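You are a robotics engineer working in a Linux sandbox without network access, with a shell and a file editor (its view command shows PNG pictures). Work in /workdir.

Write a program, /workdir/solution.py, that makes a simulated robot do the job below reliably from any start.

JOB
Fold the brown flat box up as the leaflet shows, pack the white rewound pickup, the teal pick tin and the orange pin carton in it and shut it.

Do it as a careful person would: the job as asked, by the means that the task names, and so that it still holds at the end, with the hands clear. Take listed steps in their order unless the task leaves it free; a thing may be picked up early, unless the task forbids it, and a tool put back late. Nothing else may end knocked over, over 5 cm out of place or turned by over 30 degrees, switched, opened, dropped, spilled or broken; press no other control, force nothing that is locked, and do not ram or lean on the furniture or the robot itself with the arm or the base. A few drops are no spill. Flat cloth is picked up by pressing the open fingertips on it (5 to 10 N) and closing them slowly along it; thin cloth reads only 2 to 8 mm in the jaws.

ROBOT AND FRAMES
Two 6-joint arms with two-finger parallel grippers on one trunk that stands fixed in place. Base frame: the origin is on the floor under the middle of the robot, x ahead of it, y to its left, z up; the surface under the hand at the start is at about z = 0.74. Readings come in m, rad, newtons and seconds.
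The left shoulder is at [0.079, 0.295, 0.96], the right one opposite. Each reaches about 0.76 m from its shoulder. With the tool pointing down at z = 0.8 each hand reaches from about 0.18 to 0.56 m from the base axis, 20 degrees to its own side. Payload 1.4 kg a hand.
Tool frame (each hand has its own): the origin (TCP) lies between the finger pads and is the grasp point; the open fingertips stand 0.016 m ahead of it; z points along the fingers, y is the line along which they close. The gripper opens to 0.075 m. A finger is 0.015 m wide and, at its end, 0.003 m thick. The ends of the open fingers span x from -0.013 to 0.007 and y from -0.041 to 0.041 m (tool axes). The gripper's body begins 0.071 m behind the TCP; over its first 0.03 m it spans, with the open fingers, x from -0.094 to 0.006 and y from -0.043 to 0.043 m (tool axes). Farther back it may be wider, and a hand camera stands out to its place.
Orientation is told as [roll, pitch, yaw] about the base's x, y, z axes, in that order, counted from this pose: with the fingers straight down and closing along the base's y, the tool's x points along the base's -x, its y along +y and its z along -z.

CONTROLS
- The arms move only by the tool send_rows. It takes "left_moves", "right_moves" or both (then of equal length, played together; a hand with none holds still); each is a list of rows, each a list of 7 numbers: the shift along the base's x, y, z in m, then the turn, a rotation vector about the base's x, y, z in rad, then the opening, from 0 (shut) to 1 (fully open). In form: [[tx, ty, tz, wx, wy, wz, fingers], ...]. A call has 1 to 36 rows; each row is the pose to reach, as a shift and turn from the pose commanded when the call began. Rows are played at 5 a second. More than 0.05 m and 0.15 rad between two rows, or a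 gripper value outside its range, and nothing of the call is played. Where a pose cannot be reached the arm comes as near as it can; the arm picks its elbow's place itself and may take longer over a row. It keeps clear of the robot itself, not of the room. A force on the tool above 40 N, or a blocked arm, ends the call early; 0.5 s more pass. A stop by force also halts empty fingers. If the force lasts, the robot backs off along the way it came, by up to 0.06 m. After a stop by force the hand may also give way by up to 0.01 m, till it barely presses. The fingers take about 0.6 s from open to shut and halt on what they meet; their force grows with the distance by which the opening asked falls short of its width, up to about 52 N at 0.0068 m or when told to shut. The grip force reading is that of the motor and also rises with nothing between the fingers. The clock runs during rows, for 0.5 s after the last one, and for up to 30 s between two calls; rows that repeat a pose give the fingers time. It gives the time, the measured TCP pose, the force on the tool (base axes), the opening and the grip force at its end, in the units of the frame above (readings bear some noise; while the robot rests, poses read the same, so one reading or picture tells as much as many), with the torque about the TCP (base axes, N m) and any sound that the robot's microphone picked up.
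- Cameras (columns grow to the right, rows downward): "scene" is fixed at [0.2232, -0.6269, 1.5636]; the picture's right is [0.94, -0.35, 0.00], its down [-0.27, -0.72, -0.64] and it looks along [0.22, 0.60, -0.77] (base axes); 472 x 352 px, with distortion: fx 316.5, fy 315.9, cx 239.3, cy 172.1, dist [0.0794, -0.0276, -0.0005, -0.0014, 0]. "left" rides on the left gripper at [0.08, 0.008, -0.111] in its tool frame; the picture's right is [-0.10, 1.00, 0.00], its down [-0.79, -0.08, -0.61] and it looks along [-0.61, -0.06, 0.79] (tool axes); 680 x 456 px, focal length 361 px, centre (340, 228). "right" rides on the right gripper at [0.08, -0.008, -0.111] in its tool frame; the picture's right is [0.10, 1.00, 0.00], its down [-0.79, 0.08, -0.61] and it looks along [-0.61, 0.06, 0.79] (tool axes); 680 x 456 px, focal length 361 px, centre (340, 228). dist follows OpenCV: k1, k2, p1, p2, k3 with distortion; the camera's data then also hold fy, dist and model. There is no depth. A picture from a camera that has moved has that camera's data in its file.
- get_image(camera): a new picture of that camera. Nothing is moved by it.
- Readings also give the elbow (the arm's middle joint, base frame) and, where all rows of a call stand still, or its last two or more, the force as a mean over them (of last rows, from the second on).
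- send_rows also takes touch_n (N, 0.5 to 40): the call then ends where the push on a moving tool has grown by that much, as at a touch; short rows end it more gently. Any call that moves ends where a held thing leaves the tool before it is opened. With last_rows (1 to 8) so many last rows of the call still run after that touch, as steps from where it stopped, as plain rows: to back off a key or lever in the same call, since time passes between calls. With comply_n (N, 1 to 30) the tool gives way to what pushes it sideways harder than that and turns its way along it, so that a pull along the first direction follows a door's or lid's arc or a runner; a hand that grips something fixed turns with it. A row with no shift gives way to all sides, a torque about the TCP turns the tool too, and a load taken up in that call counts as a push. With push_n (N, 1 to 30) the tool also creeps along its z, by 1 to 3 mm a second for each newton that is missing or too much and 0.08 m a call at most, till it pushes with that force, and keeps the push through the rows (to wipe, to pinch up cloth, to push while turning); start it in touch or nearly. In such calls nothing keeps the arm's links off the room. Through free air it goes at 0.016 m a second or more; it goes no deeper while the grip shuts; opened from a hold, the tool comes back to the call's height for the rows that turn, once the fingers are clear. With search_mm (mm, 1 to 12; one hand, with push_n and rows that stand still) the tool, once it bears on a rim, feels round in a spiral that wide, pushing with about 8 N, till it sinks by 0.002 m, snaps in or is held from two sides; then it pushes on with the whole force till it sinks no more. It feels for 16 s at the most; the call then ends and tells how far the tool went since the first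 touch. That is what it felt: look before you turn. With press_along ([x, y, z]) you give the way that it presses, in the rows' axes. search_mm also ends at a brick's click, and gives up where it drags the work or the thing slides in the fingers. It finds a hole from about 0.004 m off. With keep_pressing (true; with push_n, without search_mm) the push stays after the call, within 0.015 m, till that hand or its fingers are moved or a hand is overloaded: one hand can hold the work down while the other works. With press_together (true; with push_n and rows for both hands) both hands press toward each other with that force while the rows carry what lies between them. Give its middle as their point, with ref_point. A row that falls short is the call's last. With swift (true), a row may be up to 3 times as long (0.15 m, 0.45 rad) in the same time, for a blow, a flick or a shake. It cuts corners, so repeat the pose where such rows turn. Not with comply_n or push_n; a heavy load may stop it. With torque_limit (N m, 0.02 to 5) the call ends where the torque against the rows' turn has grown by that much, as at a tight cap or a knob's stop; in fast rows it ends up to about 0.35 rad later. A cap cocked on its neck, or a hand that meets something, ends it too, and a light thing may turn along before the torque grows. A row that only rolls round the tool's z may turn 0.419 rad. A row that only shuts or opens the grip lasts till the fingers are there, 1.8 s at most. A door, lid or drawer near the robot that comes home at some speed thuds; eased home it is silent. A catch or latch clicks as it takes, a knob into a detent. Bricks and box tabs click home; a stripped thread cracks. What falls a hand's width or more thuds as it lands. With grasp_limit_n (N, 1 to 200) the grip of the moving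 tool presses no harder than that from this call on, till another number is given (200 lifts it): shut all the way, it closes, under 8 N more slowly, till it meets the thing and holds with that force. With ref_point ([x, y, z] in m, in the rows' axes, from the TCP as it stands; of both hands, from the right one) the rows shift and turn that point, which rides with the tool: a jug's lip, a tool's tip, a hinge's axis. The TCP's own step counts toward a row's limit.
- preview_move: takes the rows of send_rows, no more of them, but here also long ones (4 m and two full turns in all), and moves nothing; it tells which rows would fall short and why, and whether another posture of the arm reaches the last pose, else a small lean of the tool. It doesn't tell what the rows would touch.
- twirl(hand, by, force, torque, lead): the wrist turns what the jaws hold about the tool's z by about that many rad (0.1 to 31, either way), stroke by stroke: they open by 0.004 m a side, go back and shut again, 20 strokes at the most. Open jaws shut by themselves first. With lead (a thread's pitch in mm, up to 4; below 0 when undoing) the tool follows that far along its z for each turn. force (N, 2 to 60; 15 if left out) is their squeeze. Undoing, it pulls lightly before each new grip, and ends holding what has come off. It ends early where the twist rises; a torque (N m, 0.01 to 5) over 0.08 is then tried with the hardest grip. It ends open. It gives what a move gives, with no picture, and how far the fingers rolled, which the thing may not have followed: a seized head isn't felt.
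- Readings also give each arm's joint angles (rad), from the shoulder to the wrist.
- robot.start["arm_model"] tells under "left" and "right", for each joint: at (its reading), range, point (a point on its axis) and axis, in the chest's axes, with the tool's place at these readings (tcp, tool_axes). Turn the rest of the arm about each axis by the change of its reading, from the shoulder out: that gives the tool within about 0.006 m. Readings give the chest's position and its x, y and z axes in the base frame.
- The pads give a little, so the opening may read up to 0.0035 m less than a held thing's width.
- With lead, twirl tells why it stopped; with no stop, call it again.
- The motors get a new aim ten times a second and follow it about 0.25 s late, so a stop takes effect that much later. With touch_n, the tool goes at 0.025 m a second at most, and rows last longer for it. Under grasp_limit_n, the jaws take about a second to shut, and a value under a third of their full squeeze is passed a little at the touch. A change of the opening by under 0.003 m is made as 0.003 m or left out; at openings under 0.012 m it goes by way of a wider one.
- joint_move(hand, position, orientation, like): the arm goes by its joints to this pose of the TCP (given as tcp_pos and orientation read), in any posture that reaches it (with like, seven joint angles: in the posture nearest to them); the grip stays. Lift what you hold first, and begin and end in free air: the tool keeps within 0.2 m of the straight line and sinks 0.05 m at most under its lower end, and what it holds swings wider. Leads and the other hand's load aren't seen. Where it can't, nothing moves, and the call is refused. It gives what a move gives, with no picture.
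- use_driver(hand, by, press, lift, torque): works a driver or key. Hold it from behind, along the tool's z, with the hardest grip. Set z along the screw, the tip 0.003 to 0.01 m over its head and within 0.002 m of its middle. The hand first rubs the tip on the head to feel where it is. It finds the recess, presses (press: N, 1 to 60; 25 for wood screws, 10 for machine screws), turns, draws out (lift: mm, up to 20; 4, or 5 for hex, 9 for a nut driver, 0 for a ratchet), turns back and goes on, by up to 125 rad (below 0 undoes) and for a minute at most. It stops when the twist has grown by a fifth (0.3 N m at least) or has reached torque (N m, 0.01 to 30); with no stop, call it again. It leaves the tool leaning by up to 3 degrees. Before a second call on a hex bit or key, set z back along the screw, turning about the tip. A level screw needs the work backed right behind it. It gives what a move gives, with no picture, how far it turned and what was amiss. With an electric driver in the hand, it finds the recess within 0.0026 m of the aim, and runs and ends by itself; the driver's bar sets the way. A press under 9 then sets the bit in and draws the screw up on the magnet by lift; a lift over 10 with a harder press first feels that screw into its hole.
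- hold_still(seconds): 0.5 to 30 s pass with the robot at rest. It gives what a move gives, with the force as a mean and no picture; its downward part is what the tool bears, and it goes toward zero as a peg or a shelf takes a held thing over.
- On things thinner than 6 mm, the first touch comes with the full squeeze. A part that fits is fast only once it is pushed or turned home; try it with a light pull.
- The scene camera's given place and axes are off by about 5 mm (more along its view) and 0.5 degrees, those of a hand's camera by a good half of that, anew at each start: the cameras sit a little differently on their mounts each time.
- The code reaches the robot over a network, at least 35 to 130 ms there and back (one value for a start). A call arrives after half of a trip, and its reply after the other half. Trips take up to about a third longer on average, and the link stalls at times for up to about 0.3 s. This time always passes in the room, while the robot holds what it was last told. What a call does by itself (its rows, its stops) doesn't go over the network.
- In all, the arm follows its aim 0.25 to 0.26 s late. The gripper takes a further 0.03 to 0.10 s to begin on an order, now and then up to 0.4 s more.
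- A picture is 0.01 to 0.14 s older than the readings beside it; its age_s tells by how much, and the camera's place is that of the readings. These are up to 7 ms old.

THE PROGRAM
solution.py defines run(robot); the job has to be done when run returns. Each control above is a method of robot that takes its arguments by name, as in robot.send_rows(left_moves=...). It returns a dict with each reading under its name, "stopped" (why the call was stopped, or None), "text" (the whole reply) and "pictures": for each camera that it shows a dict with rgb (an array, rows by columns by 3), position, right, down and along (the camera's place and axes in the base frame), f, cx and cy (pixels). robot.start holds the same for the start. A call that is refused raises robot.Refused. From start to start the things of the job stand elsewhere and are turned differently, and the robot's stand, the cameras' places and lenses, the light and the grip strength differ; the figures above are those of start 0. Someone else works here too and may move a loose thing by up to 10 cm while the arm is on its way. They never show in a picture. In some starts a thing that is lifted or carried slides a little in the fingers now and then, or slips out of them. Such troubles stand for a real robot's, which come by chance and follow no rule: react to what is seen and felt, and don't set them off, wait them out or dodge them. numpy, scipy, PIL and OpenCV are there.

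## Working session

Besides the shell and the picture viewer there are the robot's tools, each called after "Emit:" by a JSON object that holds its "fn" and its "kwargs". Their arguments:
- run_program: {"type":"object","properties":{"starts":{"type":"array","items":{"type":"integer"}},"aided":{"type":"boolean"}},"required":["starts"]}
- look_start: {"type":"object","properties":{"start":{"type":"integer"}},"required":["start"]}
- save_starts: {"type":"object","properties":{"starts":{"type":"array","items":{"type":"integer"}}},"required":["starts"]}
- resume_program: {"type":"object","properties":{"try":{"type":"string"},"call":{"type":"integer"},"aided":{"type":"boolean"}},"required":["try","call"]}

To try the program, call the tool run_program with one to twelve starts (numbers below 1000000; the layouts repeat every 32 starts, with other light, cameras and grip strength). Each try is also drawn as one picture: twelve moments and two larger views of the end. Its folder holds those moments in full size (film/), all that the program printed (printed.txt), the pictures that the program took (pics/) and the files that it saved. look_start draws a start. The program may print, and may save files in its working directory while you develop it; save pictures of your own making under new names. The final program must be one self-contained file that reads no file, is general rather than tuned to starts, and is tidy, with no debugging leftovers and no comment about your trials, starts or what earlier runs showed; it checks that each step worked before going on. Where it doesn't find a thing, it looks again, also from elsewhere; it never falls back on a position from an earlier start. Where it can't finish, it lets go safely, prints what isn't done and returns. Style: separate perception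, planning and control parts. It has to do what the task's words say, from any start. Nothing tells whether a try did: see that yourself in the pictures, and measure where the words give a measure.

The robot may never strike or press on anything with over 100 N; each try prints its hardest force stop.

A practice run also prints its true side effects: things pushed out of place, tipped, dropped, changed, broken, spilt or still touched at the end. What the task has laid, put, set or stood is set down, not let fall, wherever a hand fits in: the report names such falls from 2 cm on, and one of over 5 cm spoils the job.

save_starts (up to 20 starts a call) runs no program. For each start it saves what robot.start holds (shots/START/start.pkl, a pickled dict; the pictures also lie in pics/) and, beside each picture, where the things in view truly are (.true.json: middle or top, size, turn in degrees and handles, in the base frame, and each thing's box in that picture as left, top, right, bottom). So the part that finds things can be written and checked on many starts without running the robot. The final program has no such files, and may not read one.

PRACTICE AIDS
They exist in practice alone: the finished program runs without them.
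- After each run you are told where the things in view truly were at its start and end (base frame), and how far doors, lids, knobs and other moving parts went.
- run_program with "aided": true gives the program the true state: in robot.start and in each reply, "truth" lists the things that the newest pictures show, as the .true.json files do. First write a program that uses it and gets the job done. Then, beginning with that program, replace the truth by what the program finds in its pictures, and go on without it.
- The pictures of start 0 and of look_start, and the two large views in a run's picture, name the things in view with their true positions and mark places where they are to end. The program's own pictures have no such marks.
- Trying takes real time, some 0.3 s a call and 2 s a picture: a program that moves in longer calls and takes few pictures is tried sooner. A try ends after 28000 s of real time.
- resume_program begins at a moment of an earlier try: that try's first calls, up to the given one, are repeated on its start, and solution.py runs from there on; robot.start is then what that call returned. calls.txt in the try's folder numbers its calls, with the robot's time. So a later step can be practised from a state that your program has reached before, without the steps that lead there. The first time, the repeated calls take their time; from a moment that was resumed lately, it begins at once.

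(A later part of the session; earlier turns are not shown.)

Emit:
{"fn": "run_program", "kwargs": {"starts": [32,35,36,37,38,40,41,42], "aided": true}}

```text
start 32: the program ran to its end; ended at 654 s after 237 calls; force stops 0; side effects: none; picture: runs/078_start32/film.png
truly, at the start (base frame, m): brown flat box middle [0.477, 0.103, 0.741], turned -76.0 degrees; white rewound pickup middle [0.553, 0.322, 0.749], turned 48.0 degrees; brown flat box inside top [0.478, 0.104, 0.743], turned -76.0 degrees; teal pick tin middle [0.643, -0.079, 0.748], turned -15.0 degrees; orange pin carton middle [0.522, -0.093, 0.748], turned 164.0 degrees; brown flat box right front ear middle [0.428, -0.031, 0.741], turned to -0.0 degrees (shut 90.0, open 0.0); small valve middle [0.458, -0.229, 0.778], turned -90.0 degrees; brown flat box left front ear middle [0.37, 0.198, 0.741], turned to -0.0 degrees (shut 90.0, open 0.0); brown flat box inner wall middle [0.353, 0.072, 0.741], turned to -0.0 degrees (shut 90.0, open 0.0); rectifier valve middle [0.458, -0.281, 0.794], turned -55.0 degrees; brown flat box wall top middle [0.377, 0.078, 0.741], turned to -0.0 degrees (shut 90.0, open 0.0); brown flat box left side middle [0.448, 0.218, 0.741], turned to 0.0 degrees (shut 90.0, open 0.0); brown flat box front wall middle [0.401, 0.084, 0.741], turned to -0.0 degrees (shut 90.0, open 0.0); small valve middle [0.52, -0.229, 0.778], turned -90.0 degrees; brown flat box right side middle [0.506, -0.011, 0.741], turned to 0.0 degrees (shut 90.0, open 0.0); power valve middle [0.52, -0.281, 0.788], turned -70.0 degrees
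truly, at the end (base frame, m): brown flat box middle [0.385, 0.073, 0.741], turned -80.0 degrees; white rewound pickup middle [0.553, 0.322, 0.749], turned 48.0 degrees; brown flat box inside top [0.387, 0.073, 0.743], turned -80.0 degrees; teal pick tin middle [0.643, -0.079, 0.748], turned -15.0 degrees; orange pin carton middle [0.522, -0.093, 0.748], turned 164.0 degrees; rectifier valve middle [0.458, -0.281, 0.794], turned -55.0 degrees; small valve middle [0.458, -0.229, 0.778], turned -90.0 degrees; small valve middle [0.52, -0.229, 0.778], turned -90.0 degrees; power valve middle [0.52, -0.281, 0.788], turned -70.0 degrees; small valve middle [0.582, -0.229, 0.778], turned -90.0 degrees; valve block middle [0.52, -0.255, 0.749], turned -90.0 degrees; power valve middle [0.582, -0.281, 0.788], turned -120.0 degrees; brown flat box right lid wing middle [0.52, 0.006, 0.815], turned to 101.5 degrees (shut 90.0, open 0.0); brown flat box left side middle [0.369, 0.168, 0.763], turned to 90.0 degrees (shut 90.0, open 0.0); black amplifier knob middle [0.4, -0.37, 0.749], turned -130.0 degrees; brown flat box right side middle [0.402, -0.022, 0.763], turned to 89.9 degrees (shut 90.0, open 0.0)
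truly, parts that move: brown flat box right front ear turns from 90 (shut) to 0 (open) degrees: -0 at the start, -77.5 to 147.1 on the way, 89.5 at the end; brown flat box left front ear turns from 90 (shut) to 0 (open) degrees: -0 at the start, -77.1 to 147.8 on the way, 89.5 at the end; brown flat box inner wall turns from 90 (shut) to 0 (open) degrees: -0 at the start, -1.7 to 109.3 on the way, 95.6 at the end; brown flat box wall top turns from 90 (shut) to 0 (open) degrees: -0 at the start, -1.7 to 98.3 on the way, 83.4 at the end; brown flat box left side turns from 90 (shut) to 0 (open) degrees: 0 at the start, 0 to 160.3 on the way, 90 at the end; brown flat box front wall turns from 90 (shut) to 0 (open) degrees: -0 at the start, -0.8 to 90.6 on the way, 89.3 at the end; brown flat box right side turns from 90 (shut) to 0 (open) degrees: 0 at the start, 0 to 160.4 on the way, 89.9 at the end; brown flat box back wall turns from 90 (shut) to 0 (open) degrees: -0 at the start, -0.5 to 45.7 on the way, 39.6 at the end
GIVEUP the carton can't be packed

start 35: the program ran to its end; ended at 673 s after 257 calls; force stops 0; side effects: none; picture: runs/078_start35/film.png
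truly, at the start (base frame, m): brown flat box middle [0.379, -0.007, 0.741], turned -126.0 degrees; white rewound pickup middle [0.543, 0.232, 0.749], turned -48.0 degrees; brown flat box inside top [0.38, -0.008, 0.743], turned -126.0 degrees; teal pick tin middle [0.59, -0.22, 0.748], turned 158.0 degrees; orange pin carton middle [0.387, -0.249, 0.748], turned -114.0 degrees; brown flat box right back ear middle [0.371, -0.148, 0.741], turned to 0.0 degrees (shut 90.0, open 0.0); brown flat box right lid wing middle [0.438, -0.185, 0.741], turned to 0.0 degrees (shut 90.0, open 0.0); brown flat box right side middle [0.308, -0.102, 0.741], turned to 0.0 degrees (shut 90.0, open 0.0); small valve middle [0.408, -0.329, 0.778], turned -90.0 degrees; small valve middle [0.47, -0.329, 0.778], turned -90.0 degrees; rectifier valve middle [0.408, -0.381, 0.794], turned -55.0 degrees; brown flat box back wall middle [0.442, -0.054, 0.741], turned to -0.0 degrees (shut 90.0, open 0.0); brown flat box right front ear middle [0.244, -0.054, 0.741], turned to -0.0 degrees (shut 90.0, open 0.0); brown flat box inner wall middle [0.276, 0.069, 0.741], turned to -0.0 degrees (shut 90.0, open 0.0); brown flat box wall top middle [0.296, 0.054, 0.741], turned to -0.0 degrees (shut 90.0, open 0.0); brown flat box lid middle [0.5, -0.097, 0.741], turned to -0.0 degrees (shut 90.0, open 0.0)
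truly, at the end (base frame, m): brown flat box middle [0.384, -0.007, 0.741], turned -100.0 degrees; white rewound pickup middle [0.543, 0.232, 0.749], turned -48.0 degrees; brown flat box inside top [0.386, -0.007, 0.743], turned -100.0 degrees; teal pick tin middle [0.377, -0.055, 0.751], turned 153.0 degrees; orange pin carton middle [0.392, 0.004, 0.751], turned 170.0 degrees; white power plug middle [0.427, 0.376, 0.745], turned 90.0 degrees; rectifier valve middle [0.408, -0.381, 0.794], turned -55.0 degrees; small valve middle [0.408, -0.329, 0.778], turned -90.0 degrees; white power plug middle [0.427, 0.424, 0.745], turned 90.0 degrees; small valve middle [0.47, -0.329, 0.778], turned -90.0 degrees; yellow patch plug middle [0.417, 0.486, 0.747], turned 90.0 degrees; power valve middle [0.47, -0.381, 0.788], turned -70.0 degrees; black amplifier knob middle [0.35, -0.47, 0.749], turned -130.0 degrees; valve block middle [0.47, -0.355, 0.749], turned -90.0 degrees; yellow patch plug middle [0.417, 0.534, 0.747], turned 90.0 degrees; brown flat box left lid wing middle [0.519, 0.061, 0.815], turned to 101.4 degrees (shut 90.0, open 0.0)
truly, parts that move: brown flat box right back ear turns from 90 (shut) to 0 (open) degrees: 0 at the start, -74.5 to 150 on the way, 85.8 at the end; brown flat box right lid wing turns from 90 (shut) to 0 (open) degrees: 0 at the start, 0 to 172 on the way, 98 at the end; brown flat box right side turns from 90 (shut) to 0 (open) degrees: 0 at the start, 0 to 159.5 on the way, 90 at the end; brown flat box back wall turns from 90 (shut) to 0 (open) degrees: -0 at the start, -0.5 to 45.7 on the way, 39.7 at the end; brown flat box right front ear turns from 90 (shut) to 0 (open) degrees: -0 at the start, -74.6 to 148 on the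 way, 89.5 at the end; brown flat box inner wall turns from 90 (shut) to 0 (open) degrees: -0 at the start, -0 to 107.8 on the way, 96.6 at the end; brown flat box wall top turns from 90 (shut) to 0 (open) degrees: -0 at the start, -0 to 98.5 on the way, 82.4 at the end; brown flat box lid turns from 90 (shut) to 0 (open) degrees: -0 at the start, -1.8 to 5.9 on the way, 0.5 at the end
GIVEUP the pickup can't be packed

start 36: the program ran to its end; ended at 558 s after 184 calls; force stops 0; side effects: none; picture: runs/078_start36/film.png
truly, at the start (base frame, m): brown flat box middle [0.339, 0.144, 0.741], turned -118.0 degrees; white rewound pickup middle [0.441, 0.35, 0.749], turned 154.0 degrees; brown flat box inside top [0.34, 0.143, 0.743], turned -118.0 degrees; teal pick tin middle [0.478, -0.133, 0.748], turned -8.0 degrees; orange pin carton middle [0.375, -0.131, 0.748], turned 67.0 degrees; valve amplifier middle [0.45, -0.49, 0.796], turned -90.0 degrees; black amplifier knob middle [0.3, -0.43, 0.749], turned -105.0 degrees; brown flat box left front ear middle [0.324, 0.285, 0.741], turned to -0.0 degrees (shut 90.0, open 0.0); brown flat box front wall middle [0.27, 0.181, 0.741], turned to -0.0 degrees (shut 90.0, open 0.0); brown flat box wall top middle [0.248, 0.192, 0.741], turned to -0.0 degrees (shut 90.0, open 0.0); brown flat box left side middle [0.394, 0.248, 0.741], turned to 0.0 degrees (shut 90.0, open 0.0); black amplifier knob middle [0.3, -0.37, 0.749], turned -130.0 degrees; brown flat box inner wall middle [0.226, 0.204, 0.741], turned to -0.0 degrees (shut 90.0, open 0.0); rectifier valve middle [0.358, -0.281, 0.794], turned -55.0 degrees; power valve middle [0.42, -0.281, 0.788], turned -70.0 degrees;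 power valve middle [0.482, -0.281, 0.788], turned -120.0 degrees
truly, at the end (base frame, m): brown flat box middle [0.38, 0.072, 0.742], turned -90.0 degrees; white rewound pickup middle [0.441, 0.35, 0.749], turned 154.0 degrees; brown flat box inside top [0.382, 0.072, 0.743], turned -90.0 degrees; teal pick tin middle [0.478, -0.133, 0.748], turned -8.0 degrees; orange pin carton middle [0.375, -0.131, 0.748], turned 67.0 degrees; brown flat box left side middle [0.38, 0.169, 0.763], turned to 90.0 degrees (shut 90.0, open 0.0); brown flat box right side middle [0.381, -0.024, 0.763], turned to 90.0 degrees (shut 90.0, open 0.0); brown flat box right back ear middle [0.438, 0.0, 0.763], turned to 81.1 degrees (shut 90.0, open 0.0); brown flat box left back ear middle [0.437, 0.145, 0.763], turned to 82.3 degrees (shut 90.0, open 0.0); brown flat box right lid wing middle [0.535, -0.026, 0.755], turned to 62.3 degrees (shut 90.0, open 0.0); brown flat box wall top middle [0.327, 0.072, 0.785], turned to 81.4 degrees (shut 90.0, open 0.0); small valve middle [0.42, -0.229, 0.778], turned -90.0 degrees; brown flat box back wall middle [0.459, 0.072, 0.742], turned to -0.2 degrees (shut 90.0, open 0.0); small valve middle [0.482, -0.229, 0.778], turned -90.0 degrees; brown flat box inner wall middle [0.331, 0.072, 0.764], turned to 97.5 degrees (shut 90.0, open 0.0); brown flat box front wall middle [0.324, 0.072, 0.763], turned to 89.4 degrees (shut 90.0, open 0.0)
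truly, parts that move: brown flat box left front ear turns from 90 (shut) to 0 (open) degrees: -0 at the start, -78.8 to 147.9 on the way, 89.5 at the end; brown flat box front wall turns from 90 (shut) to 0 (open) degrees: -0 at the start, -1.2 to 90.6 on the way, 89.4 at the end; brown flat box wall top turns from 90 (shut) to 0 (open) degrees: -0 at the start, -0 to 98.1 on the way, 81.4 at the end; brown flat box left side turns from 90 (shut) to 0 (open) degrees: 0 at the start, 0 to 160.8 on the way, 90 at the end; brown flat box inner wall turns from 90 (shut) to 0 (open) degrees: -0 at the start, -0 to 106.1 on the way, 97.5 at the end; brown flat box right front ear turns from 90 (shut) to 0 (open) degrees: -0 at the start, -78.1 to 147.4 on the way, 89.5 at the end; brown flat box right side turns from 90 (shut) to 0 (open) degrees: 0 at the start, 0 to 160.6 on the way, 90 at the end; brown flat box back wall turns from 90 (shut) to 0 (open) degrees: -0 at the start, -0.3 to 1.1 on the way, -0.2 at the end
GIVEUP the step 'wing' fails

start 37: the program ran to its end; ended at 741 s after 267 calls; force stops 0; side effects: none; picture: runs/078_start37/film.png
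truly, at the start (base frame, m): brown flat box middle [0.324, -0.026, 0.741], turned -91.0 degrees; white rewound pickup middle [0.569, 0.209, 0.749], turned -136.0 degrees; brown flat box inside top [0.326, -0.026, 0.743], turned -91.0 degrees; teal pick tin middle [0.393, -0.236, 0.748], turned 18.0 degrees; orange pin carton middle [0.564, -0.277, 0.748], turned 88.0 degrees; small valve middle [0.358, -0.329, 0.778], turned -90.0 degrees; small valve middle [0.42, -0.329, 0.778], turned -90.0 degrees; brown flat box left front ear middle [0.246, 0.093, 0.741], turned to -0.0 degrees (shut 90.0, open 0.0); rectifier valve middle [0.358, -0.381, 0.794], turned -55.0 degrees; brown flat box left side middle [0.326, 0.092, 0.741], turned to 0.0 degrees (shut 90.0, open 0.0); brown flat box front wall middle [0.246, -0.025, 0.741], turned to -0.0 degrees (shut 90.0, open 0.0); brown flat box wall top middle [0.221, -0.024, 0.741], turned to -0.0 degrees (shut 90.0, open 0.0); small valve middle [0.482, -0.329, 0.778], turned -90.0 degrees; power valve middle [0.42, -0.381, 0.788], turned -70.0 degrees; brown flat box right back ear middle [0.4, -0.145, 0.741], turned to 0.0 degrees (shut 90.0, open 0.0); brown flat box inner wall middle [0.197, -0.024, 0.741], turned to -0.0 degrees (shut 90.0, open 0.0)
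truly, at the end (base frame, m): brown flat box inside top [0.382, -0.026, 0.743], turned -91.0 degrees; rectifier valve middle [0.358, -0.381, 0.794], turned -55.0 degrees; small valve middle [0.358, -0.329, 0.778], turned -90.0 degrees; small valve middle [0.42, -0.329, 0.778], turned -90.0 degrees; power valve middle [0.42, -0.381, 0.788], turned -70.0 degrees; valve block middle [0.42, -0.355, 0.749], turned -90.0 degrees; small valve middle [0.482, -0.329, 0.778], turned -90.0 degrees; power valve middle [0.482, -0.381, 0.788], turned -120.0 degrees; black amplifier knob middle [0.3, -0.47, 0.749], turned -130.0 degrees; brown flat box right side middle [0.379, -0.123, 0.763], turned to 90.7 degrees (shut 90.0, open 0.0); brown flat box right lid wing middle [0.384, -0.116, 0.766], turned to 98.4 degrees (shut 90.0, open 0.0); black amplifier knob middle [0.3, -0.53, 0.749], turned -105.0 degrees; brown flat box left side middle [0.381, 0.07, 0.763], turned to 90.0 degrees (shut 90.0, open 0.0); brown flat box wall top middle [0.326, -0.026, 0.785], turned to 81.4 degrees (shut 90.0, open 0.0); brown flat box left lid wing middle [0.387, 0.063, 0.766], turned to 100.7 degrees (shut 90.0, open 0.0); brown flat box lid middle [0.387, -0.026, 0.781], turned to 96.3 degrees (shut 90.0, open 0.0)
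truly, parts that move: brown flat box left front ear turns from 90 (shut) to 0 (open) degrees: -0 at the start, -77.3 to 147.4 on the way, 89.5 at the end; brown flat box left side turns from 90 (shut) to 0 (open) degrees: 0 at the start, 0 to 160.3 on the way, 90 at the end; brown flat box front wall turns from 90 (shut) to 0 (open) degrees: -0 at the start, -1.1 to 90.6 on the way, 89.4 at the end; brown flat box wall top turns from 90 (shut) to 0 (open) degrees: -0 at the start, -0 to 98.4 on the way, 81.4 at the end; brown flat box right back ear turns from 90 (shut) to 0 (open) degrees: 0 at the start, -76.2 to 149.1 on the way, 89.4 at the end; brown flat box inner wall turns from 90 (shut) to 0 (open) degrees: -0 at the start, -0 to 110.4 on the way, 97.5 at the end; brown flat box right side turns from 90 (shut) to 0 (open) degrees: 0 at the start, 0 to 160 on the way, 90.7 at the end; brown flat box right front ear turns from 90 (shut) to 0 (open) degrees: -0 at the start, -76.3 to 149 on the way, 89.6 at the end
DONE

start 38: the program ran to its end; ended at 704 s after 264 calls; force stops 0; side effects: none; picture: runs/078_start38/film.png
truly, at the start (base frame, m): brown flat box middle [0.363, -0.029, 0.741], turned -103.0 degrees; white rewound pickup middle [0.523, 0.245, 0.749], turned 160.0 degrees; brown flat box inside top [0.365, -0.029, 0.743], turned -103.0 degrees; teal pick tin middle [0.52, -0.24, 0.748], turned -76.0 degrees; orange pin carton middle [0.382, -0.236, 0.748], turned -143.0 degrees; small valve middle [0.408, -0.329, 0.778], turned -90.0 degrees; rectifier valve middle [0.408, -0.381, 0.794], turned -55.0 degrees; small valve middle [0.47, -0.329, 0.778], turned -90.0 degrees; power valve middle [0.47, -0.381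, 0.788], turned -70.0 degrees; small valve middle [0.532, -0.329, 0.778], turned -90.0 degrees; valve block middle [0.47, -0.355, 0.749], turned -90.0 degrees; brown flat box right back ear middle [0.411, -0.161, 0.741], turned to 0.0 degrees (shut 90.0, open 0.0); brown flat box left front ear middle [0.312, 0.105, 0.741], turned to -0.0 degrees (shut 90.0, open 0.0); brown flat box inner wall middle [0.239, 0.001, 0.741], turned to -0.0 degrees (shut 90.0, open 0.0); brown flat box wall top middle [0.263, -0.005, 0.741], turned to -0.0 degrees (shut 90.0, open 0.0); brown flat box front wall middle [0.287, -0.011, 0.741], turned to -0.0 degrees (shut 90.0, open 0.0)
truly, at the end (base frame, m): brown flat box middle [0.389, -0.028, 0.741], turned -98.0 degrees; white rewound pickup middle [0.523, 0.245, 0.749], turned 160.0 degrees; brown flat box inside top [0.39, -0.028, 0.743], turned -98.0 degrees; teal pick tin middle [0.385, -0.075, 0.751], turned 11.0 degrees; orange pin carton middle [0.397, -0.02, 0.751], turned 172.0 degrees; rectifier valve middle [0.408, -0.381, 0.794], turned -55.0 degrees; small valve middle [0.408, -0.329, 0.778], turned -90.0 degrees; small valve middle [0.47, -0.329, 0.778], turned -90.0 degrees; power valve middle [0.47, -0.381, 0.788], turned -70.0 degrees; brown flat box left lid wing middle [0.524, 0.043, 0.813], turned to 101.4 degrees (shut 90.0, open 0.0); brown flat box left side middle [0.402, 0.067, 0.763], turned to 89.8 degrees (shut 90.0, open 0.0); black amplifier knob middle [0.35, -0.47, 0.749], turned -130.0 degrees; valve block middle [0.47, -0.355, 0.749], turned -90.0 degrees; brown flat box right side middle [0.376, -0.124, 0.763], turned to 90.0 degrees (shut 90.0, open 0.0); brown flat box left back ear middle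 [0.453, 0.036, 0.763], turned to 85.2 degrees (shut 90.0, open 0.0); small valve middle [0.532, -0.329, 0.778], turned -90.0 degrees
truly, parts that move: brown flat box right back ear turns from 90 (shut) to 0 (open) degrees: 0 at the start, -77.3 to 149.7 on the way, 85.6 at the end; brown flat box left front ear turns from 90 (shut) to 0 (open) degrees: -0 at the start, -76.8 to 149.7 on the way, 89.5 at the end; brown flat box inner wall turns from 90 (shut) to 0 (open) degrees: -0 at the start, -0 to 109.6 on the way, 96.9 at the end; brown flat box wall top turns from 90 (shut) to 0 (open) degrees: -0 at the start, -0 to 98.5 on the way, 82 at the end; brown flat box front wall turns from 90 (shut) to 0 (open) degrees: -0 at the start, -0.6 to 90.6 on the way, 89.4 at the end; brown flat box right side turns from 90 (shut) to 0 (open) degrees: 0 at the start, 0 to 160.3 on the way, 90 at the end; brown flat box left side turns from 90 (shut) to 0 (open) degrees: 0 at the start, 0 to 160.2 on the way, 89.8 at the end; brown flat box right front ear turns from 90 (shut) to 0 (open) degrees: -0 at the start, -77.3 to 148.8 on the way, 89.5 at the end
GIVEUP the pickup can't be packed

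start 40: the program ran to its end; ended at 140 s after 63 calls; force stops 0; side effects: none; picture: runs/078_start40/film.png
truly, at the start (base frame, m): brown flat box middle [0.242, 0.138, 0.741], turned -123.0 degrees; white rewound pickup middle [0.391, 0.322, 0.749], turned 132.0 degrees; brown flat box inside top [0.244, 0.137, 0.743], turned -123.0 degrees; teal pick tin middle [0.336, -0.116, 0.748], turned -55.0 degrees; orange pin carton middle [0.235, -0.107, 0.748], turned 142.0 degrees; brown flat box right lid wing middle [0.312, -0.036, 0.741], turned to 0.0 degrees (shut 90.0, open 0.0); brown flat box right back ear middle [0.243, -0.003, 0.741], turned to 0.0 degrees (shut 90.0, open 0.0); brown flat box right side middle [0.178, 0.039, 0.741], turned to 0.0 degrees (shut 90.0, open 0.0); brown flat box lid middle [0.369, 0.056, 0.741], turned to -0.0 degrees (shut 90.0, open 0.0); brown flat box back wall middle [0.308, 0.096, 0.741], turned to -0.0 degrees (shut 90.0, open 0.0); brown flat box left side middle [0.307, 0.237, 0.741], turned to 0.0 degrees (shut 90.0, open 0.0); brown flat box left front ear middle [0.239, 0.281, 0.741], turned to -0.0 degrees (shut 90.0, open 0.0); brown flat box lid flap middle [0.426, 0.018, 0.741], turned to 0.0 degrees (shut 90.0, open 0.0); small valve middle [0.258, -0.229, 0.778], turned -90.0 degrees; brown flat box left back ear middle [0.372, 0.195, 0.741], turned to 0.0 degrees (shut 90.0, open 0.0); small valve middle [0.32, -0.229, 0.778], turned -90.0 degrees
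truly, at the end (base frame, m): brown flat box middle [0.238, 0.121, 0.741], turned -122.0 degrees; white rewound pickup middle [0.391, 0.322, 0.749], turned 132.0 degrees; brown flat box inside top [0.239, 0.12, 0.743], turned -122.0 degrees; teal pick tin middle [0.336, -0.116, 0.748], turned -55.0 degrees; orange pin carton middle [0.235, -0.107, 0.748], turned 142.0 degrees; rectifier valve middle [0.258, -0.281, 0.794], turned -55.0 degrees; power valve middle [0.32, -0.281, 0.788], turned -70.0 degrees; small valve middle [0.258, -0.229, 0.778], turned -90.0 degrees; brown flat box left side middle [0.3, 0.222, 0.742], turned to 0.1 degrees (shut 90.0, open 0.0); small valve middle [0.32, -0.229, 0.778], turned -90.0 degrees; brown flat box left front ear middle [0.232, 0.264, 0.742], turned to 0.2 degrees (shut 90.0, open 0.0); power valve middle [0.382, -0.281, 0.788], turned -120.0 degrees; valve block middle [0.32, -0.255, 0.749], turned -90.0 degrees; brown flat box left back ear middle [0.366, 0.181, 0.742], turned to 0.8 degrees (shut 90.0, open 0.0); small valve middle [0.382, -0.229, 0.778], turned -90.0 degrees; black amplifier knob middle [0.2, -0.43, 0.749], turned -105.0 degrees
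truly, parts that move: brown flat box right lid wing turns from 90 (shut) to 0 (open) degrees: 0 at the start, 0 to 0 on the way, 0 at the end; brown flat box right back ear turns from 90 (shut) to 0 (open) degrees: 0 at the start, 0 to 0.1 on the way, 0.1 at the end; brown flat box right side turns from 90 (shut) to 0 (open) degrees: 0 at the start, 0 to 0.1 on the way, 0.1 at the end; brown flat box lid turns from 90 (shut) to 0 (open) degrees: -0 at the start, -0.1 to -0 on the way, -0 at the end; brown flat box back wall turns from 90 (shut) to 0 (open) degrees: -0 at the start, -0 to 0.1 on the way, 0 at the end; brown flat box left side turns from 90 (shut) to 0 (open) degrees: 0 at the start, -0.2 to 0.1 on the way, 0.1 at the end; brown flat box left front ear turns from 90 (shut) to 0 (open) degrees: -0 at the start, -0 to 0.2 on the way, 0.2 at the end; brown flat box lid flap turns from 90 (shut) to 0 (open) degrees: 0 at the start, 0 to 0 on the way, 0 at the end
GIVEUP the step 'side' fails

start 41: the program ran to its end; ended at 564 s after 188 calls; force stops 0; side effects: none; picture: runs/078_start41/film.png
truly, at the start (base frame, m): brown flat box middle [0.461, 0.076, 0.741], turned -106.0 degrees; white rewound pickup middle [0.577, 0.268, 0.749], turned 140.0 degrees; brown flat box inside top [0.462, 0.075, 0.743], turned -106.0 degrees; teal pick tin middle [0.645, -0.135, 0.748], turned 115.0 degrees; orange pin carton middle [0.365, -0.152, 0.748], turned -164.0 degrees; brown flat box left front ear middle [0.417, 0.212, 0.741], turned to -0.0 degrees (shut 90.0, open 0.0); brown flat box inner wall middle [0.338, 0.112, 0.741], turned to -0.0 degrees (shut 90.0, open 0.0); brown flat box wall top middle [0.362, 0.105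, 0.741], turned to -0.0 degrees (shut 90.0, open 0.0); brown flat box right front ear middle [0.35, -0.015, 0.741], turned to -0.0 degrees (shut 90.0, open 0.0); brown flat box front wall middle [0.385, 0.098, 0.741], turned to -0.0 degrees (shut 90.0, open 0.0); brown flat box right side middle [0.427, -0.038, 0.741], turned to 0.0 degrees (shut 90.0, open 0.0); brown flat box left side middle [0.494, 0.189, 0.741], turned to 0.0 degrees (shut 90.0, open 0.0); brown flat box right back ear middle [0.502, -0.059, 0.741], turned to 0.0 degrees (shut 90.0, open 0.0); small valve middle [0.458, -0.279, 0.778], turned -90.0 degrees; rectifier valve middle [0.458, -0.331, 0.794], turned -55.0 degrees; brown flat box left back ear middle [0.568, 0.167, 0.741], turned to 0.0 degrees (shut 90.0, open 0.0)
truly, at the end (base frame, m): brown flat box middle [0.399, 0.061, 0.742], turned -90.0 degrees; white rewound pickup middle [0.577, 0.268, 0.749], turned 140.0 degrees; brown flat box inside top [0.401, 0.061, 0.743], turned -90.0 degrees; teal pick tin middle [0.645, -0.135, 0.748], turned 115.0 degrees; orange pin carton middle [0.365, -0.152, 0.748], turned -164.0 degrees; brown flat box right side middle [0.4, -0.035, 0.763], turned to 90.0 degrees (shut 90.0, open 0.0); brown flat box right back ear middle [0.455, -0.011, 0.763], turned to 84.4 degrees (shut 90.0, open 0.0); brown flat box left side middle [0.399, 0.158, 0.763], turned to 90.0 degrees (shut 90.0, open 0.0); brown flat box left back ear middle [0.455, 0.134, 0.763], turned to 83.7 degrees (shut 90.0, open 0.0); brown flat box right lid wing middle [0.554, -0.037, 0.755], turned to 61.0 degrees (shut 90.0, open 0.0); brown flat box wall top middle [0.346, 0.061, 0.785], turned to 80.7 degrees (shut 90.0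, open 0.0); brown flat box inner wall middle [0.35, 0.061, 0.765], turned to 98.2 degrees (shut 90.0, open 0.0); brown flat box back wall middle [0.478, 0.062, 0.742], turned to -0.2 degrees (shut 90.0, open 0.0); brown flat box front wall middle [0.342, 0.061, 0.763], turned to 89.4 degrees (shut 90.0, open 0.0); brown flat box lid middle [0.551, 0.062, 0.741], turned to 0.1 degrees (shut 90.0, open 0.0); brown flat box left lid wing middle [0.552, 0.151, 0.757], turned to 101.4 degrees (shut 90.0, open 0.0)
truly, parts that move: brown flat box left front ear turns from 90 (shut) to 0 (open) degrees: -0 at the start, -76.9 to 148.7 on the way, 89.5 at the end; brown flat box inner wall turns from 90 (shut) to 0 (open) degrees: -0 at the start, -2.8 to 110.3 on the way, 98.2 at the end; brown flat box wall top turns from 90 (shut) to 0 (open) degrees: -0 at the start, -3.1 to 98.4 on the way, 80.7 at the end; brown flat box right front ear turns from 90 (shut) to 0 (open) degrees: -0 at the start, -77.6 to 147.8 on the way, 89.6 at the end; brown flat box front wall turns from 90 (shut) to 0 (open) degrees: -0 at the start, -0.6 to 90.6 on the way, 89.4 at the end; brown flat box right side turns from 90 (shut) to 0 (open) degrees: 0 at the start, 0 to 160.4 on the way, 90 at the end; brown flat box left side turns from 90 (shut) to 0 (open) degrees: 0 at the start, 0 to 160.2 on the way, 90 at the end; brown flat box right back ear turns from 90 (shut) to 0 (open) degrees: 0 at the start, -77.5 to 148.4 on the way, 84.4 at the end
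GIVEUP the step 'wing' fails

start 42: the program ran to its end; ended at 466 s after 165 calls; force stops 0; side effects: none; picture: runs/078_start42/film.png
truly, at the start (base frame, m): brown flat box middle [0.459, 0.084, 0.741], turned -68.0 degrees; white rewound pickup middle [0.438, 0.286, 0.749], turned -42.0 degrees; brown flat box inside top [0.461, 0.085, 0.743], turned -68.0 degrees; teal pick tin middle [0.489, -0.183, 0.748], turned 30.0 degrees; orange pin carton middle [0.38, -0.166, 0.748], turned 117.0 degrees; black amplifier knob middle [0.4, -0.48, 0.749], turned -105.0 degrees; brown flat box left front ear middle [0.34, 0.163, 0.741], turned to -0.0 degrees (shut 90.0, open 0.0); brown flat box left side middle [0.414, 0.193, 0.741], turned to 0.0 degrees (shut 90.0, open 0.0); black amplifier knob middle [0.4, -0.42, 0.749], turned -130.0 degrees; brown flat box left back ear middle [0.486, 0.223, 0.741], turned to 0.0 degrees (shut 90.0, open 0.0); rectifier valve middle [0.458, -0.331, 0.794], turned -55.0 degrees; brown flat box front wall middle [0.387, 0.054, 0.741], turned to -0.0 degrees (shut 90.0, open 0.0); brown flat box wall top middle [0.364, 0.045, 0.741], turned to -0.0 degrees (shut 90.0, open 0.0); brown flat box inner wall middle [0.341, 0.036, 0.741], turned to -0.0 degrees (shut 90.0, open 0.0); valve amplifier middle [0.55, -0.54, 0.796], turned -90.0 degrees; power valve middle [0.52, -0.331, 0.788], turned -70.0 degrees
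truly, at the end (base frame, m): brown flat box middle [0.415, 0.056, 0.742], turned -82.0 degrees; white rewound pickup middle [0.438, 0.286, 0.749], turned -42.0 degrees; brown flat box inside top [0.416, 0.057, 0.743], turned -82.0 degrees; teal pick tin middle [0.489, -0.183, 0.748], turned 30.0 degrees; orange pin carton middle [0.38, -0.166, 0.748], turned 117.0 degrees; brown flat box left side middle [0.402, 0.152, 0.763], turned to 90.1 degrees (shut 90.0, open 0.0); brown flat box right side middle [0.428, -0.039, 0.763], turned to 90.1 degrees (shut 90.0, open 0.0); brown flat box right front ear middle [0.371, -0.019, 0.763], turned to 89.5 degrees (shut 90.0, open 0.0); small valve middle [0.458, -0.279, 0.778], turned -90.0 degrees; brown flat box left back ear middle [0.461, 0.135, 0.763], turned to 83.0 degrees (shut 90.0, open 0.0); brown flat box right back ear middle [0.48, -0.008, 0.763], turned to 83.1 degrees (shut 90.0, open 0.0); small valve middle [0.52, -0.279, 0.778], turned -90.0 degrees; brown flat box wall top middle [0.362, 0.049, 0.785], turned to 83.9 degrees (shut 90.0, open 0.0); brown flat box inner wall middle [0.366, 0.05, 0.764], turned to 95.1 degrees (shut 90.0, open 0.0); brown flat box front wall middle [0.358, 0.049, 0.763], turned to 89.3 degrees (shut 90.0, open 0.0); valve block middle [0.52, -0.305, 0.749], turned -90.0 degrees
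truly, parts that move: brown flat box left front ear turns from 90 (shut) to 0 (open) degrees: -0 at the start, -76.8 to 146.2 on the way, 89.5 at the end; brown flat box left side turns from 90 (shut) to 0 (open) degrees: 0 at the start, 0 to 160.2 on the way, 90.1 at the end; brown flat box left back ear turns from 90 (shut) to 0 (open) degrees: 0 at the start, -76.8 to 146.3 on the way, 83 at the end; brown flat box front wall turns from 90 (shut) to 0 (open) degrees: -0 at the start, -1.5 to 90.6 on the way, 89.3 at the end; brown flat box wall top turns from 90 (shut) to 0 (open) degrees: -0 at the start, -0 to 98.3 on the way, 83.9 at the end; brown flat box inner wall turns from 90 (shut) to 0 (open) degrees: -0 at the start, -0 to 105.8 on the way, 95.1 at the end; brown flat box back wall turns from 90 (shut) to 0 (open) degrees: -0 at the start, -0.4 to 3.1 on the way, -0 at the end; brown flat box right front ear turns from 90 (shut) to 0 (open) degrees: -0 at the start, -77.8 to 146.2 on the way, 89.5 at the end
GIVEUP the step 'wing' fails
```

```bash
cd /workdir; wc -l dev/*.py; cat tmp/short.sh; ls runs | tail -12
```

```text
    29 dev/ba.py
    65 dev/base.py
    22 dev/cal1.py
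    27 dev/clear.py
    14 dev/col.py
    58 dev/fake.py
    66 dev/flat.py
    17 dev/g1.py
    85 dev/h.py
    13 dev/k1.py
     6 dev/lg.py
    21 dev/m0.py
     9 dev/m1.py
    15 dev/m2.py
    11 dev/mont.py
   269 dev/p0_geo.py
   429 dev/p1_vis.py
   276 dev/p2_ctl.py
   580 dev/p3_job.py
   599 dev/p4_run.py
    16 dev/r1.py
    16 dev/rd.py
    29 dev/stiff.py
    12 dev/synth.py
    15 dev/t_find.py
    18 dev/t_k.py
     9 dev/t_read.py
    19 dev/top.py
     9 dev/trace.py
     8 dev/zoom.py
  2762 total
#!/bin/bash
# usage: short.sh run pattern
f=/workdir/runs/$1/log.txt; [ -f $f ] || f=/workdir/runs/$1/printed.txt
sed -E 's/ (LS|RS)=(89|9[0-3]) / /g; s/ (LS|RS)=(89|9[0-3]) / /g; s/ (lfe|rfe|lbe|rbe)=(8[0-9]|90)\b//g; s/ box\[[^]]*\] -?[0-9]+ t0//' $f | grep -E "${2:-.}" | cut -c1-${3:-170}
074_start23
075_start23
076_start23
077_start23
078_start32
078_start35
078_start36
078_start37
078_start38
078_start40
078_start41
078_start42
```

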